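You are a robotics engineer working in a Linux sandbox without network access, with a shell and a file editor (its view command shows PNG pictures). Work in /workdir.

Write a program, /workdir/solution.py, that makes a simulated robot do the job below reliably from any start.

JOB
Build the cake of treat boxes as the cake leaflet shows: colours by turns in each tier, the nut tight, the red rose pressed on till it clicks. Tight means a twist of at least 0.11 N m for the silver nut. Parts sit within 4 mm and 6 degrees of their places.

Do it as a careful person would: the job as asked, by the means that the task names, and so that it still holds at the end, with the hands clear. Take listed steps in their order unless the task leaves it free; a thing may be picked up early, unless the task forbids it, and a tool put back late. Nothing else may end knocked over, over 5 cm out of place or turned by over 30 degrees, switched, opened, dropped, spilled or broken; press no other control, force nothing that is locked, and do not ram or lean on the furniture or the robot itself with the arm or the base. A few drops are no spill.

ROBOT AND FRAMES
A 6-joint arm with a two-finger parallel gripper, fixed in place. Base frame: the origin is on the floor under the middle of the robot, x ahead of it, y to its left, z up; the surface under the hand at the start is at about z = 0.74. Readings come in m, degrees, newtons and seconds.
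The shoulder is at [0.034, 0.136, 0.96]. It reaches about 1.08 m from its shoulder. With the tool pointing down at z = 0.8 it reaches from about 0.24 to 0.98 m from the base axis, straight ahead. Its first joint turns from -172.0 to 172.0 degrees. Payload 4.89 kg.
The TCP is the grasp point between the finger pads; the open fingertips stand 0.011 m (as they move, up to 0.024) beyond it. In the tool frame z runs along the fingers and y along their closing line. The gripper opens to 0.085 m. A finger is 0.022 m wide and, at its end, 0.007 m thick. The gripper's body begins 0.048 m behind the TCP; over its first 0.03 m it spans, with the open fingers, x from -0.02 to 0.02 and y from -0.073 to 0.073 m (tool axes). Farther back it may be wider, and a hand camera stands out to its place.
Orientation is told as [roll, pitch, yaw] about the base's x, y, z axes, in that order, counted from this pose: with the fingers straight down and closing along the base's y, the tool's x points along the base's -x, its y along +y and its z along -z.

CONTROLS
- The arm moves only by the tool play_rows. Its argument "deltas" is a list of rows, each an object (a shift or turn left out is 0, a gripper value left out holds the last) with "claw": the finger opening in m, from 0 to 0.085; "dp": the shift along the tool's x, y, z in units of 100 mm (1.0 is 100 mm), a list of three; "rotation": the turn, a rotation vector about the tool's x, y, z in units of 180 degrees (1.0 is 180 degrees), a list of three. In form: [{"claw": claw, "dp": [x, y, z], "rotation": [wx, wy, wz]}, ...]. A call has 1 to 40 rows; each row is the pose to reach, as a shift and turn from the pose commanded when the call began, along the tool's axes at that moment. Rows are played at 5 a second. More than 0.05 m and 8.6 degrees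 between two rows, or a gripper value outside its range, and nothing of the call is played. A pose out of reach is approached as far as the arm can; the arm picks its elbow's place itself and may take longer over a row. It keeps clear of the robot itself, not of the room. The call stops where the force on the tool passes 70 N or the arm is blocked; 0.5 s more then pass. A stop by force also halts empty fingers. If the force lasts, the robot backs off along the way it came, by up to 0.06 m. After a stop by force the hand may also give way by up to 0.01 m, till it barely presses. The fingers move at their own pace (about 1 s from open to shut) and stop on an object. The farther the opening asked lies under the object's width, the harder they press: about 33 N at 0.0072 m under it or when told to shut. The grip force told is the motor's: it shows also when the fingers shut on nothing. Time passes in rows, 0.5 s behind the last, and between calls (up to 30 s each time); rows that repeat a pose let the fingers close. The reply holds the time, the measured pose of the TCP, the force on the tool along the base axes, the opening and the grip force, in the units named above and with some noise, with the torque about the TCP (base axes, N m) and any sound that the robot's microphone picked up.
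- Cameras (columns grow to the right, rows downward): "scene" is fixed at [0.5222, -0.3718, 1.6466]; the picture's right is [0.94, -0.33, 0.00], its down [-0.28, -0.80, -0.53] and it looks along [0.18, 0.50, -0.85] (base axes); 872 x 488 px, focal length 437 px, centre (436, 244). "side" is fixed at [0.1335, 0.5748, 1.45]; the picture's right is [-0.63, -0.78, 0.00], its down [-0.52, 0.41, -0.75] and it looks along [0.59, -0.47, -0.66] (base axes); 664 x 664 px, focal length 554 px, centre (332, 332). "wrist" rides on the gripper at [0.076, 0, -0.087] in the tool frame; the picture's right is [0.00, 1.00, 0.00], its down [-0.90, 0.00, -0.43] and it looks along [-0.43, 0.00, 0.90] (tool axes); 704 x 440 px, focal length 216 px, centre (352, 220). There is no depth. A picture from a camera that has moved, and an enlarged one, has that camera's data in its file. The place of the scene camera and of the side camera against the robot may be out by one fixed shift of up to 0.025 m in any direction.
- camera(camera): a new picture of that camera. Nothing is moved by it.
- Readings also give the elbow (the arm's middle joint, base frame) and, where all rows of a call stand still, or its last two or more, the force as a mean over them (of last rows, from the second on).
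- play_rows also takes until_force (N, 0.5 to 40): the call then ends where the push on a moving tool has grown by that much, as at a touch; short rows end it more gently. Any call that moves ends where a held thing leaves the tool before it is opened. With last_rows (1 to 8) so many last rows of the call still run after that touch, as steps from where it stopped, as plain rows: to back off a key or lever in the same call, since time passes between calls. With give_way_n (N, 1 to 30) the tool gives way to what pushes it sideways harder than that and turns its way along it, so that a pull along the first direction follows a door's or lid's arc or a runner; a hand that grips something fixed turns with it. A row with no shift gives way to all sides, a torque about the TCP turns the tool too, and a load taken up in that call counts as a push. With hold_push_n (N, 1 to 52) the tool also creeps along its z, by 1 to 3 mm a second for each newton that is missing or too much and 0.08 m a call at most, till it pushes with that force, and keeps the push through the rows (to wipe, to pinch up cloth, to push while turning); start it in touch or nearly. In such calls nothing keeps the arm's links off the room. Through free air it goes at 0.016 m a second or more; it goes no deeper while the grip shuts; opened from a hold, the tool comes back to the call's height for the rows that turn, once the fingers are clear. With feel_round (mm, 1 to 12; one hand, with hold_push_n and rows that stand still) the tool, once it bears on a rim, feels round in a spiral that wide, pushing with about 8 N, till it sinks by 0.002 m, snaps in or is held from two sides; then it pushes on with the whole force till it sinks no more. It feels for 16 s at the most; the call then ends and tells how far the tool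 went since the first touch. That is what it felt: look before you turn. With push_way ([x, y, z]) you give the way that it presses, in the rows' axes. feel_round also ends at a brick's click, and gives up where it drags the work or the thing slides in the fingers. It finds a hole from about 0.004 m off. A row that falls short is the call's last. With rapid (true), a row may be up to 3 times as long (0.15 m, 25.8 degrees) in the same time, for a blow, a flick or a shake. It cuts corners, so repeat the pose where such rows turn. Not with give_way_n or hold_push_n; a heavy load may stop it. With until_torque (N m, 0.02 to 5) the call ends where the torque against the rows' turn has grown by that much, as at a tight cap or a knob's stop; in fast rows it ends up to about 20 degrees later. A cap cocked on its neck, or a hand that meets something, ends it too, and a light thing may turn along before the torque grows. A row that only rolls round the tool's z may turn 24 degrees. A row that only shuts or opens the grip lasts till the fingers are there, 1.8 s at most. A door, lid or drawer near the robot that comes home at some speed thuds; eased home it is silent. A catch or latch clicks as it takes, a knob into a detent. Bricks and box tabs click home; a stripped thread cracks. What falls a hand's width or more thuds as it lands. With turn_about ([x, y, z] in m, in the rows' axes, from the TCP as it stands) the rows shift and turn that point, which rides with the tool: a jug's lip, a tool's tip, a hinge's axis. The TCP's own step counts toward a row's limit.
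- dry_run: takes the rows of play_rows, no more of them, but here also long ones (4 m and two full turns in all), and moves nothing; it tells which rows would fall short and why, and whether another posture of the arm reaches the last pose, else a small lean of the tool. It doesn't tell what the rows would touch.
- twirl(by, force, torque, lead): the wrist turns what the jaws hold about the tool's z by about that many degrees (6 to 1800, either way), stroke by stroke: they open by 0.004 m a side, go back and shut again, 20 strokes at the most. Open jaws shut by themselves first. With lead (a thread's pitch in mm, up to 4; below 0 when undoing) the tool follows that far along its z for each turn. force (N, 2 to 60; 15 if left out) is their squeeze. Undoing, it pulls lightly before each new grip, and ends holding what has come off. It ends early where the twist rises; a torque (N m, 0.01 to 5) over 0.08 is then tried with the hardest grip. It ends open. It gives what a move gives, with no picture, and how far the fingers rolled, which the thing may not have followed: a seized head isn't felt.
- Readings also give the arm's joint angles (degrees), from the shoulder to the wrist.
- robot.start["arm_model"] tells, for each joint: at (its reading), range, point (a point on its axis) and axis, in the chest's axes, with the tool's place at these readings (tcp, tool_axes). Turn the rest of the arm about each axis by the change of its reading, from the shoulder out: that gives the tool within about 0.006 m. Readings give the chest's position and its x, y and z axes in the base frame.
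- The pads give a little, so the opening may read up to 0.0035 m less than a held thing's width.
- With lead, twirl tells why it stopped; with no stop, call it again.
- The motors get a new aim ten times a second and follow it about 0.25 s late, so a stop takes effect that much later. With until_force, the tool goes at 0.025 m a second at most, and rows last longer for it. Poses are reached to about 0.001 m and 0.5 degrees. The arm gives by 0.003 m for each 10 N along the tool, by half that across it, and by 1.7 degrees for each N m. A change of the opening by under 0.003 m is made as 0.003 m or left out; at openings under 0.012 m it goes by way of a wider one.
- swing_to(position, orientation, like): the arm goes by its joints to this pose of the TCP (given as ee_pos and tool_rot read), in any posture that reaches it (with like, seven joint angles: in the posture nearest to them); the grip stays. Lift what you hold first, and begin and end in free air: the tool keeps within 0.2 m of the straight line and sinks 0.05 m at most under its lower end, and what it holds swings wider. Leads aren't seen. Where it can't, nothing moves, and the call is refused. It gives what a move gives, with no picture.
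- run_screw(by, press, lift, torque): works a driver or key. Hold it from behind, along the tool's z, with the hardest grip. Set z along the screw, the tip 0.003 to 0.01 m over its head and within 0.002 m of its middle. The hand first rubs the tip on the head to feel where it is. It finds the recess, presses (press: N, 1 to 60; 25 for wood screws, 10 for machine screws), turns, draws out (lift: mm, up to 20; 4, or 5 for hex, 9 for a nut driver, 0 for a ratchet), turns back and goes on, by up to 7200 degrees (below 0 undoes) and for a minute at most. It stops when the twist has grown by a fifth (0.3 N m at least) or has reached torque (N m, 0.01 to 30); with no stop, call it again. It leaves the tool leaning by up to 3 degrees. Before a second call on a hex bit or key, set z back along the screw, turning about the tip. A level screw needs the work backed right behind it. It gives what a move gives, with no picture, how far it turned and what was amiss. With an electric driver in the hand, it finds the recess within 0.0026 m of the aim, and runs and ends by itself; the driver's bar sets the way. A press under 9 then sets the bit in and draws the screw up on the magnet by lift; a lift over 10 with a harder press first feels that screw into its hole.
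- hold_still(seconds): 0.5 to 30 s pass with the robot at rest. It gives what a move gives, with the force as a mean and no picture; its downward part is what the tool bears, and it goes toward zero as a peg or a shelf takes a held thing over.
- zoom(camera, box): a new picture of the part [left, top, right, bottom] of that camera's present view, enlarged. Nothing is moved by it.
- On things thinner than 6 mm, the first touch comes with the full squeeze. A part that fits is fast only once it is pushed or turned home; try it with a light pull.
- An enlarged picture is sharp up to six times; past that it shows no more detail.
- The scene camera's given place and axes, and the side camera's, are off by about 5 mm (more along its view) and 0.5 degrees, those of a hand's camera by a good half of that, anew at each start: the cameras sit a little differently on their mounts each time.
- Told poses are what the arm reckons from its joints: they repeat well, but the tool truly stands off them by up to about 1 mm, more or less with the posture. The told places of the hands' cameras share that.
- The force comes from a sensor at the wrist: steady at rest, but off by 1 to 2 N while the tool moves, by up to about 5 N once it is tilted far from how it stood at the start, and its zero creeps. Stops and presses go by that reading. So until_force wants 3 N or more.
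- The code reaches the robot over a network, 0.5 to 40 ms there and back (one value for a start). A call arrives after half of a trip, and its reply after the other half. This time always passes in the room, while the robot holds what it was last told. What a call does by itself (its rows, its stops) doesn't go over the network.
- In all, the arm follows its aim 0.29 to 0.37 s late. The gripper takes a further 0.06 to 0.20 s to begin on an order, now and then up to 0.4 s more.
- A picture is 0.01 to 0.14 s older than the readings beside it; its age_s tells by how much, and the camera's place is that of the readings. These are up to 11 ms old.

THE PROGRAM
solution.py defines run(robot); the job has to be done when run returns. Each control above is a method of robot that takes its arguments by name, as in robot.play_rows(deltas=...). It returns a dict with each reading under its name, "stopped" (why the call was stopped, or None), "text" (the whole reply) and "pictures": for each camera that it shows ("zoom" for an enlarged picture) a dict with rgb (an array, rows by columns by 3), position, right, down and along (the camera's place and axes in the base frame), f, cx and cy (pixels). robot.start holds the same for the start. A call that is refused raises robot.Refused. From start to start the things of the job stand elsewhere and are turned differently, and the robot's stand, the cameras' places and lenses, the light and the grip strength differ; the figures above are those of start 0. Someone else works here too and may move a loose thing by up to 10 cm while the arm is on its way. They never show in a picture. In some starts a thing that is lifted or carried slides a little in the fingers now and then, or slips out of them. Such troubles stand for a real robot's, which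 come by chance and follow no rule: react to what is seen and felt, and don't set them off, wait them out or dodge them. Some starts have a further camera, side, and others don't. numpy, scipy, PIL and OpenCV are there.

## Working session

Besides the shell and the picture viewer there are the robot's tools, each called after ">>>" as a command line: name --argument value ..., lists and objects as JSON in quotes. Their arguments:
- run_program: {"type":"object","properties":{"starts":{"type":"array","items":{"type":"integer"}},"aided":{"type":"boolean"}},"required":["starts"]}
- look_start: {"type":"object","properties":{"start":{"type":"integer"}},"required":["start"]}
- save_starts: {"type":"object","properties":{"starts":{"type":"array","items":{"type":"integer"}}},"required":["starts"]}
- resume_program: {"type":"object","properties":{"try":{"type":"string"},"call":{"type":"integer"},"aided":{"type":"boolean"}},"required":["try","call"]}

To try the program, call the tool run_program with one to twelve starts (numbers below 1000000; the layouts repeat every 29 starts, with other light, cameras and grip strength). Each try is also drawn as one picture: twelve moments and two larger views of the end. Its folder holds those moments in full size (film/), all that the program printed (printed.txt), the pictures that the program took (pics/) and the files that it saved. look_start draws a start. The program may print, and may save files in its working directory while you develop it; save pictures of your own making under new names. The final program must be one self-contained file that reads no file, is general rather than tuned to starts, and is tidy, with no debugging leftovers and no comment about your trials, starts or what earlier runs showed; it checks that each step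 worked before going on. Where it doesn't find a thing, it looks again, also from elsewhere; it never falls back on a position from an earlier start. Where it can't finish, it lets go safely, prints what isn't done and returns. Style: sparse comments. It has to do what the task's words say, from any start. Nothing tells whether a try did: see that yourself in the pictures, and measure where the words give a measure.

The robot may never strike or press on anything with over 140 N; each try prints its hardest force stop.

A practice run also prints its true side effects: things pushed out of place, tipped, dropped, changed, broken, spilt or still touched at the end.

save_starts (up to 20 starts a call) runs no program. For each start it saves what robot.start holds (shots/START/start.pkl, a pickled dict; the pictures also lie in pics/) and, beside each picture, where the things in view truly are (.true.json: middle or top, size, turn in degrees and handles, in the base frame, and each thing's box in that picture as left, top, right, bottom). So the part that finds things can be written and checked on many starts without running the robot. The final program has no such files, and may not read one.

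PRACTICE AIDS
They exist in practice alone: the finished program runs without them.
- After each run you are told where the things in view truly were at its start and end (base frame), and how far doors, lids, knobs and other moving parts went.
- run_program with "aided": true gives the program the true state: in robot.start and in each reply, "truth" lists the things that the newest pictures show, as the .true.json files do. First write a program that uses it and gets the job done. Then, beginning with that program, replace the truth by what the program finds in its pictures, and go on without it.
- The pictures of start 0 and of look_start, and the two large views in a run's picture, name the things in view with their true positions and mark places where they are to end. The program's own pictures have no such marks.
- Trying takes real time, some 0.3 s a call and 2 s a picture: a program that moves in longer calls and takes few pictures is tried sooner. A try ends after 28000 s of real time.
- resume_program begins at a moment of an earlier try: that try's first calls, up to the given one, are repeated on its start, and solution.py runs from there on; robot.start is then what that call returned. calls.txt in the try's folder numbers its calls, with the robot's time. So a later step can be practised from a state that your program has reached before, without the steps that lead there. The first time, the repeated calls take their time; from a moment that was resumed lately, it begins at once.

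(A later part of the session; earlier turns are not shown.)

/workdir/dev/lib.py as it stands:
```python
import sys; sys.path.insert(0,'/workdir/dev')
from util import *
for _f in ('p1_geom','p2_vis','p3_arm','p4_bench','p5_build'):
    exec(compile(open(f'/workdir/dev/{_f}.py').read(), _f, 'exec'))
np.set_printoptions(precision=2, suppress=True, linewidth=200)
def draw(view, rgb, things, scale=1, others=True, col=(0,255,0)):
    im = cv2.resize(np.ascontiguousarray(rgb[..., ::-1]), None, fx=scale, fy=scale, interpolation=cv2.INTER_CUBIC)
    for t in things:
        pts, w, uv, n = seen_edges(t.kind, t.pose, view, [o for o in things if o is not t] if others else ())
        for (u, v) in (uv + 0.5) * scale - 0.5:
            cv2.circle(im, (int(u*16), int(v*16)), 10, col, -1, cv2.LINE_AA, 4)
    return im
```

```bash
cd /workdir && sed -n 290,570p dev/p5_build.py; cat dev/hook.py; cat dev/fliptest.py
```

```text
        best, highest = None, 0.0
        expected = apply(view.tool, self.held.corners)
        for pitch, drop, spin in SLIDES:
            guess = view.tool @ frame(pads, rot(pitch * DEG * Y)) @ frame(-pads) @ self.held.pose @ frame(R=rot(spin * DEG * Z))
            pose = fit(kind, shifted(guess, -drop * MM * Z), [view], 1.5 * MM, 1 * MM, 2 * DEG, 5 * DEG, 1.5 * MM, others)
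            edges, colours = agreement(kind, pose, [view], others)
            score = edges + 0.05 * np.exp(-(norm(apply(pose, kind.corners) - expected, axis=1).max() / 0.003) ** 2)
            if score > highest + 0.02 and colours > 0.4:
                best, highest = pose, score
            if highest > 0.85:
                break
        snap(view, [Thing(kind, pose if best is None else best)])
        if highest < 0.58 or not self.grips(kind):
            raise Trouble(f"the {kind.name} is not in the fingers as it should be")
        change = inv(self.held.pose) @ inv(view.tool) @ best
        note("inspect", change[:3, 3] / MM, rotvec(change[:3, :3]) / DEG, round(highest, 2))
        self.held.pose = inv(view.tool) @ best

    def fetch(self, kind, goal):
        bench, tried = self.bench, []
        for _ in range(5):
            loose = [thing for thing in bench.loose if thing.kind is kind]
            if not loose:
                loose = [thing for thing in bench.doubtful if thing.kind is kind and not overlap(thing, bench.things())][:1]
                if not loose:
                    break
                bench.doubtful.remove(loose[0])
                bench.loose += loose
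            tried.append(min(loose, key=lambda thing: apart(thing.pose, goal) + tilt(thing.pose) - 0.2 * thing.score
                             + 0.5 * tried.count(thing)))
            if self.pick(tried[-1], goal):
                return
            if self.held:
                self.set_aside()
        raise Trouble(f"no {kind.name} could be found and picked up")

    # Setting down

    def carrying(self, pose):
        """The tool's pose that brings the held part to this pose."""
        return pose @ inv(self.held.pose)

    def let_go(self):
        """Opens the fingers and draws them clear; gives the part where it was left."""
        arm, kind = self.arm, self.held.kind
        thing = Thing(kind, arm.pose @ self.held.pose)
        arm.grip(kind.width + 2 * ROOM)
        self.held = None
        arm.go(backed(arm.pose, kind), step=0.015)
        return thing

    def set_aside(self):
        """Stands the held part upright on a free spot of the mat, to be gripped afresh."""
        arm, bench, kind = self.arm, self.bench, self.held.kind
        lean = swing(-self.held.pose[2, :3])
        # An upturned part is laid on its side first; a box held from the side is set on its edge, to tip home.
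        give = 90 * DEG if norm(lean) > 90 * DEG else max(norm(lean) - 45 * DEG, 0) * bool(kind.orbit)
        tipped = rot(-lean * give / (norm(lean) + 1e-9))
        spots = [shifted(rest, [*xy, 0]) for rest in resting(kind, bench.level, tipped, 30 * DEG)
                 for xy in grid(bench.low + 0.03, bench.high - 0.03, 0.02)]

        def cost(spot):
            T = self.carrying(spot)
            return apart(spot, arm.pose) + 0.03 * abs(wrap(heading_of(T) - arm.bearing(T)))

        spots.sort(key=cost)
        for gap, spot in itertools.product((0.03, 0.015), spots):
            body = apply(spot, kind.surface) + MM * Z
            if (bench.on_mat(body, 0.015).all() and arm.reaches(frame(spot[:3, 3] + 0.13 * Z, hand()), 0.04)
                    and bench.clearance(body, enough=gap) >= gap and self.room_for(self.carrying(spot), kind) > 0.2 * gap):
                break
        else:
            raise Trouble(f"there is no room to put the {kind.name} down")
        note("set aside", Thing(kind, spot))
        self.move(self.carrying(shifted(spot, 0.02 * Z)))
        self.inspect()
        arm.feel(self.carrying(shifted(spot, 4 * MM * Z)))
        arm.feel(self.carrying(shifted(spot, -1 * MM * Z)), step=1 * MM)
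        bench.loose.append(self.let_go())

    def aim(self):
        """Measures the held part and the cake; gives the shift at which the cake is seen from here."""
        bench = self.bench
        self.inspect()
        view = self.arm.look(bench.stand.corners)
        shift = bench.stand_shift([view], [Thing(self.held.kind, view.tool @ self.held.pose)])
        if shift is None or norm(shift) > 2 * MM:
            raise Trouble("the cake is not where it was")
        return shift

    def set_box(self, place):
        arm, bench, kind = self.arm, self.bench, place.kind

        def at(rise, out=0.0):
            return self.carrying(bench.pose(place, rise, out))

        self.fetch(kind, bench.pose(place, out=4 * MM))
        for _ in range(3):
            self.move(at(kind.height + 0.012, 4 * MM))
            self.inspect()
            arm.go(at(kind.ledge + 4 * MM, 4 * MM), step=0.015)
            if arm.feel(at(9 * MM, 4 * MM), at(9 * MM), at(9 * MM)):
                arm.feel(at(-0.3 * MM), step=1.5 * MM)
            self.inspect()
            note("down %.1f" % (bench.misfit(place, arm.pose @ self.held.pose) / MM), arm.force)
            if bench.misfit(place, arm.pose @ self.held.pose) < 0.65 * SEATED:
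                thing = self.let_go()
                if self.check(place, [arm.look(thing.corners, 0.01)]):
                    return
                break
        raise Trouble(f"the {kind.name} does not sit in its place")

    def thread(self, place):
        """Brings a part down over the rod till it rests."""
        arm, bench, kind = self.arm, self.bench, place.kind
        self.fetch(kind, bench.pose(place))
        heading, shift = arm.bearing(bench.stand.pose @ frame(R=DOWN)), np.zeros(3)

        def at(height):
            pose = shifted(bench.pose(place, height - place.height), shift)
            return self.carrying(pose @ frame(R=rot((heading - heading_of(self.carrying(pose))) * Z)))

        def height():
            return (arm.pose @ self.held.pose)[2, 3] - bench.level

        for _ in range(3):
            self.move(at(ROD_TOP + 0.012))
            shift = 0.5 * self.aim()
            arm.go(at(ROD_TOP + 3 * MM), step=0.01)
            if not arm.feel(at(ROD_TOP - 4 * MM), step=1 * MM, force=8):
                note("blocked", height() / MM, arm.force)
                shift = self.feel_for_rod(at(ROD_TOP + 1 * MM))
            if shift is None:
                shift = np.zeros(3)
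                continue
            arm.feel(at(place.height + 3 * MM), step=(3 if kind in (COLUMN, PLATE) else 1) * MM, force=10)
            arm.feel(at(place.height - 4 * MM), step=0.8 * MM, force=6)
            note("rests at", height() / MM, arm.force)
            if height() < place.height + 3 * MM:
                return
        raise Trouble(f"the {kind.name} does not go down the rod")

    def feel_for_rod(self, above):
        """Tries spots round the aim till the held part slips over the rod; gives its offset there."""
        arm = self.arm
        for radius, count in ((0.9 * MM, 6), (1.8 * MM, 12)):
            for angle in np.arange(count) * 2 * np.pi / count:
                T = shifted(above, radius * flat(angle))
                arm.go(shifted(arm.pose, (above - arm.pose)[2, 3] * Z), T)
                if arm.feel(shifted(T, -5 * MM * Z), step=1 * MM, force=6):
                    note("found rod", radius, angle / DEG)
                    return (arm.pose @ self.held.pose - self.bench.stand.pose)[:3, 3] * [1, 1, 0]
        return None

    def set_on_rod(self, place):
        self.thread(place)
        self.bench.built[place] = self.let_go()

    # The steps of the leaflet

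    def fill(self, places):
        for thing in self.bench.strays():
            self.pick(thing, thing.pose)
            if self.held:
                self.set_aside()
        for place in places:
            if place not in self.bench.built:
                (self.set_box if place.kind.orbit else self.set_on_rod)(place)
        views = self.follow_cake()
        if not all([self.check(place, views) for place in places]):
            raise Trouble("a part is not in its place")

    def tighten(self):
        arm, bench = self.arm, self.bench
        nut = bench.built[NUT_PLACE]
        G = grasp(NUT, arm.bearing(bench.stand.pose @ frame(R=DOWN)), 0)
        T = bench.pose(Place(NUT, NUT_SEAT), 1.5 * MM) @ G
        self.move(backed(T, NUT, 0.025), claw=NUT.width + 2 * ROOM)
        if not arm.feel(backed(T, NUT, 4 * MM), T, T):
            raise Trouble("the fingers met something at the nut")
        snug = False
        for _ in range(12):
            if not snug:
                snug = arm.read(self.robot.twirl(by=900, force=15, lead=1.0, torque=SNUG))
                note("twirl", snug, arm.pose[:3, 3] / MM)
            arm.go(T)
            if snug:
                arm.grip(0)
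                stroke = [T @ frame(R=rot(a * DEG * Z)) for a in np.linspace(0.5, 20, 40)]
                snug = self.grips(NUT) and arm.play(stroke, until_torque=TIGHT)
                turned = abs(wrap(heading_of(arm.pose) - heading_of(T)))
                note("stroke", bool(snug), arm.opening, turned / DEG)
                arm.grip(NUT.width + 2 * ROOM)
                if snug and turned < 3 * DEG:
                    break
        else:
            raise Trouble("the nut does not get tight")
        arm.go(backed(T, NUT, 0.025), step=0.015)
        views = self.follow_cake()
        others = bench.things(nut)
        nut.pose = fit(NUT, bench.pose(Place(NUT, NUT_SEAT)), views, shift=1 * MM, lean=1 * DEG, others=others)
        note("nut", nut, np.array(agreement(NUT, nut.pose, views, others)))
        if nut.pose[2, 3] > bench.level + NUT_SEAT + 3 * MM:
            raise Trouble("the nut is not down on the small plate")

    def press_rose(self):
        arm = self.arm
        self.thread(ROSE_PLACE)
        rest = arm.pose
        for force in (20, 28, 36):
            arm.feel(shifted(rest, -force * 0.6 * MM * Z), step=0.8 * MM, force=force)
            note("pressed", force, arm.heard, (arm.pose - rest)[:3, 3] / MM, arm.force)
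            if "snap" in arm.heard or "click" in arm.heard:
                self.bench.built[ROSE_PLACE] = self.let_go()
                return
        raise Trouble("the rose does not click")

    def recover(self, places):
        """Gets the hand free and takes stock anew."""
        arm, bench = self.arm, self.bench
        arm.read(self.robot.hold_still(seconds=1.0))
        if self.held and self.grips(self.held.kind):
            try:
                self.set_aside()
            except Trouble:
                if self.held and self.grips(self.held.kind):
                    raise
        lost, self.held = self.held and Thing(self.held.kind, arm.pose @ self.held.pose), None
        arm.grip(min(arm.opening + 0.015, 0.085))
        arm.go(arm.pose @ frame(-0.03 * Z), step=0.015)
        if not bench:
            return
        if not lost:
            bench.loose = []
        views = self.follow_cake()
        for place in places:
            self.check(place, views)
        if lost and bench.missing(lost.kind) > 0:
            self.hunt(lost)
        if any(bench.missing(kind) > 0 for kind in PARTS):
            bench.take_stock(self.view_mat(bench.stand.pose), dropped=True)
            note("stock", "missing", [(k.name, self.bench.missing(k)) for k in PARTS if self.bench.missing(k)], "odd", [t for t in self.bench.loose if t.score < 0.6 or tilt(t.pose) > 0.05], "doubtful", self.bench.doubtful)

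    def insist(self, step, places=()):
        for attempt in range(4 + len(places) // 2):
            try:
                if attempt:
                    self.recover(places)
                step()
                return True
            except (Trouble, self.robot.Refused) as trouble:
                print(f"Trying again: {trouble}.")
        return False

    def withdraw(self):
        if self.held and self.grips(self.held.kind):
            self.set_aside()
        if self.bench:
            self.move(frame(self.bench.stand.pose[:3, 3] + [-0.2, 0, 0.3], hand()), claw=0.085)

    def build(self):
        steps = [("finding the parts", self.survey, [])]
        for name, places in (("the column", [COLUMN_PLACE]), ("the large boxes", LOWER_TIER), ("the small plate", [PLATE_PLACE]),
                             ("the small boxes", UPPER_TIER), ("the nut", [NUT_PLACE])):
            steps.append((name, functools.partial(self.fill, places), places))
        steps += [("tightening the nut", self.tighten, []), ("the rose", self.press_rose, [ROSE_PLACE])]
        while steps and self.insist(*steps[0][1:]):
            steps.pop(0)
        try:
            self.withdraw()
        except (Trouble, self.robot.Refused) as trouble:
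            print(f"The hand could not be withdrawn: {trouble}.")
        print("Not done: " + ", ".join(step[0] for step in steps) + "." if steps else "The cake is built.")


def run(robot):
    Baker(robot).build()


import pickle as _pickle, time as _time, traceback as _tb
np.set_printoptions(precision=2, suppress=True, linewidth=200)
Thing.__repr__ = lambda t: "<%s %s yaw %.0f tilt %.0f s %.2f>" % (t.kind.name, (t.pose[:3, 3] / MM).round(1), yaw(t.pose) / DEG, tilt(t.pose) / DEG, t.score)
_snaps = []
_spy = None
def note(*a):
    print("[%d %.0fs]" % (len(_spy._log) - 1, _spy._clock), *a)
def snap(view, things):
    _snaps.append((_spy._last_pic, view.lens.error.copy(), [(t.kind.name, t.pose.copy()) for t in things]))
class _Spy:
    def __init__(s, robot):
        s._r = robot; s.start = robot.start; s.Refused = robot.Refused; s._log = [("start", {}, s._pack(robot.start))]; s._clock = 0; s._last_pic = 0
    def _pack(s, r):
        r = dict(r)
        if "pictures" in r:
            r["pictures"] = {k: {a: (cv2.imencode(".png", b)[1] if a == "rgb" else b) for a, b in v.items()} for k, v in r["pictures"].items() if k in ("wrist", "zoom")}
        return r
    def __getattr__(s, name):
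        fn = getattr(s._r, name)
        def call(**kw):
            r = fn(**kw); s._log.append((name, kw, s._pack(r))); s._clock = r.get("clock", s._clock)
            if r.get("pictures"): s._last_pic = len(s._log) - 1
            if r.get("stopped") and "as much as was asked" not in r["stopped"]: note("STOPPED", name, r["stopped"], r.get("ee_pos"), r.get("width"))
            if r.get("heard"): note("SOUND", r["heard"])
            return r
        return call
_run = run
def run(robot):
    global _spy
    import sys; sys.stdout = open("out.txt", "w", buffering=1)
    _spy = _Spy(robot); t = _time.process_time()
    try:
        _run(_spy)
    except BaseException:
        print(_tb.format_exc())
    finally:
        note("end, cpu %.0f" % (_time.process_time() - t))
        _pickle.dump(_spy._log, open("log.pkl", "wb")); _pickle.dump(_snaps, open("snaps.pkl", "wb"))


# ---- development only: turns the nut and the rose upside down, then has the program right them
def _build(s):
    s.survey()
    bench = s.bench
    for kind, place in ((NUT, NUT_PLACE), (ROSE, ROSE_PLACE)):
        thing = [t for t in bench.loose if t.kind is kind][0]
        def cg(thing, goal):
            thing.pose = thing.pose @ kind.over
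            G, d = Baker.choose_grasp(s, thing, goal)
            thing.pose = thing.pose @ kind.over
            return (None if G is None else kind.over @ G), d
        try:
            for _ in range(4):
                thing = [t for t in bench.loose if t.kind is kind][0]
                if thing.pose[2, 2] < -0.9: break
                s.choose_grasp = cg
                s.pick(thing, bench.pose(place))
                if s.held:
                    s.held.pose = s.held.pose @ kind.over
                    s.inspect = lambda: None
                    s.set_aside()
                    del s.inspect
                    bench.loose[-1].pose = bench.loose[-1].pose @ kind.over
        except (Trouble, IndexError) as e:
            note("SETUP FAILED", e)
        s.__dict__.pop("choose_grasp", None); s.__dict__.pop("inspect", None)
        note("FLIPPED", [t for t in bench.loose if t.kind is kind])
        bench.loose = []
        bench.take_stock(s.view_mat(bench.stand.pose))
        note("SEEN", [t for t in bench.loose if t.kind is kind], bench.doubtful)
        def step():
            s.fetch(kind, bench.pose(place))
            note("FETCHED", Thing(kind, s.arm.pose @ s.held.pose))
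            s.set_aside()
        s.insist(step)
Baker.build = _build
```

```bash
cd /workdir && cat dev/t_odd.py | head -60; echo ------; cat dev/t_collar2.py; echo -----; cat dev/raw.py; echo ----; cat dev/snaps.py; cat dev/sum.py
```

```text
exec(open('/workdir/dev/snaps.py').read().split("if __name__")[0])
import time
Thing.__repr__ = lambda t: "<%s %s yaw %.0f tilt %.0f s %.2f>" % (t.kind.name, (t.pose[:3, 3] / MM).round(1), yaw(t.pose) / DEG, tilt(t.pose) / DEG, t.score)
from replay import replay
def setup(run,n=22):
    c=f'/workdir/runs/{run}/setup.pkl'
    if not os.path.exists(c):
        b,g,log=replay(run,n)
        pickle.dump((b.arm.lens.error,b.arm.lens.mat,b.bench.stand.pose,b.bench.low,b.bench.high),open(c,'wb'))
    e,m,st,lo,hi=pickle.load(open(c,'rb'))
    lens=Lens(); lens.error=e; lens.mat=m
    return load(run),lens,Bench(st,lo,hi),None
------
exec(open('/workdir/dev/t_odd.py').read())
import re,glob
def note(*a): pass
OV=frame(14*MM*Z,rot(np.pi*X))
for d in sorted(glob.glob('/workdir/runs/01[4579]_*')):
    run=d.split('/')[-1]; log=load(run); snaps=pickle.load(open(d+'/snaps.pkl','rb'))
    lens=Lens(); lens.error=snaps[0][1]
    out=[]
    for l in open(d+'/out.txt'):
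        m=re.match(r'\[(\d+) .*spot (\w+) ([\d.]+) \[<silver nut \[([^\]]*)\] yaw (-?\d+) tilt (\d+)',l)
        if m and float(m[3])>0.5 and log[int(m[1])][0]=='zoom':
            v=viewat(log,int(m[1]),lens)[0]; p=np.array(m[4].split(),float)*MM+MM*Z; t=int(m[6])*DEG
            C=[fit(NUT,frame(p,rot(t*flat(a))),[v],lean=10*DEG,reach=3*MM) for a in (np.arange(8)*np.pi/4 if t>0.2 else [0])]
            up=max(C,key=lambda T:agreement(NUT,T,[v])[0])
            dn=fit(NUT,up@OV,[v],shift=1*MM,rise=1*MM,lean=2*DEG,reach=1*MM)
            out.append('%s t%s %.2f %.2f C%.2f/%.2f'%(m[1],m[6],agreement(NUT,up,[v])[0],agreement(NUT,dn,[v])[0],agreement(COLLAR,up@OV,[v])[0],agreement(COLLAR,dn,[v])[0]))
    print(run,' | '.join(out),flush=True)
-----
exec(open('/workdir/dev/lib.py').read())
run=sys.argv[1]; log=load(run); ims=[]
for i in map(int,sys.argv[2].split(',')):
    p=list(log[i][2]['pictures'].values())[0]
    im=np.ascontiguousarray(p['rgb'][...,::-1]); cv2.putText(im,str(i),(5,20),0,0.7,(0,255,255),2); ims.append(im)
cv2.imwrite('/workdir/pics/m.png',mont(ims,int(sys.argv[3]),float(sys.argv[4])))
----
exec(open('/workdir/dev/lib.py').read())
KINDS={k.name:k for k in (STAND,)+PARTS}
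def viewat(log,i,lens):
    w=[r['width'] for n,k,r in log[:i+1] if 'width' in r][-1]
    p=list(log[i][2]['pictures'].values())[0]
    return View(p,w,lens),p
if __name__=='__main__':
    run=sys.argv[1]; log=load(run); snaps=pickle.load(open(f'/workdir/runs/{run}/snaps.pkl','rb'))
    ims=[]
    for i in map(int,sys.argv[2].split(',')):
        lens=Lens(); S=[s for s in snaps if s[0]==i]
        if S: lens.error=S[0][1]
        v,p=viewat(log,i,lens)
        im=draw(v,p['rgb'],[Thing(KINDS[n],T) for n,T in S[-1][2]] if S else [])
        cv2.putText(im,str(i),(5,20),0,0.7,(0,255,255),2); ims.append(im)
    cv2.imwrite('/workdir/pics/m.png',mont(ims,int(sys.argv[3]),float(sys.argv[4])))
import sys,re,glob
for d in sorted(glob.glob(f'/workdir/runs/{sys.argv[1]}*'),key=lambda s:int(s.split('start')[-1])):
    print('==',d.split('/')[-1]); W=int(sys.argv[2]) if len(sys.argv)>2 else 200
    rests=[]
    for l in open(d+'/out.txt'):
        l=l.rstrip()
        if ' spot ' in l:
            m=re.search(r'spot (\w+) (-?[\d.]+)',l)
            if m[1]=='False' and float(m[2])>=0.7: continue
            l=l[:l.find('>')+1]
        if 'gripped True' in l or ' seen ' in l or ' survey ' in l or 'twirl None' in l or 'twist at the wrist rose' in l or 'STOPPED play_rows stopped in row' in l and 'torque grew' in l or 'SOUND snap' in l: continue
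        if ' inspect ' in l:
            v=[float(x) for x in re.findall(r'-?\d+\.\d*',l.split('inspect')[1])]
            if max(map(abs,v[:3]))<2.5 and max(map(abs,v[3:6]))<4 and v[6]>0.72: continue
        if ' down ' in l and 'Trying' not in l and float(l.split('down ')[1].split()[0])<2: continue
        if ' check ' in l:
            s=float(re.search(r' s (-?[\d.]+)>',l)[1]); mf=float(l.split('misfit')[1])
            if (s>0.55 and mf<2) or s<0.12: continue
        if ' stand ' in l and 'Trying' not in l:
            v=[float(x) for x in re.findall(r'-?\d+\.\d*',l.split('stand')[1])]
            if max(map(abs,v[:2]))<1: continue
        if 'rests at' in l: rests.append(round(float(l.split('rests at ')[1].split()[0]),1)); continue
        if 'doubtful' in l: l=l[:l.index('doubtful')]
        if ' tight ' in l and 'torque grew' in l: continue
        print(l[:W])
    print('rests',rests)
```

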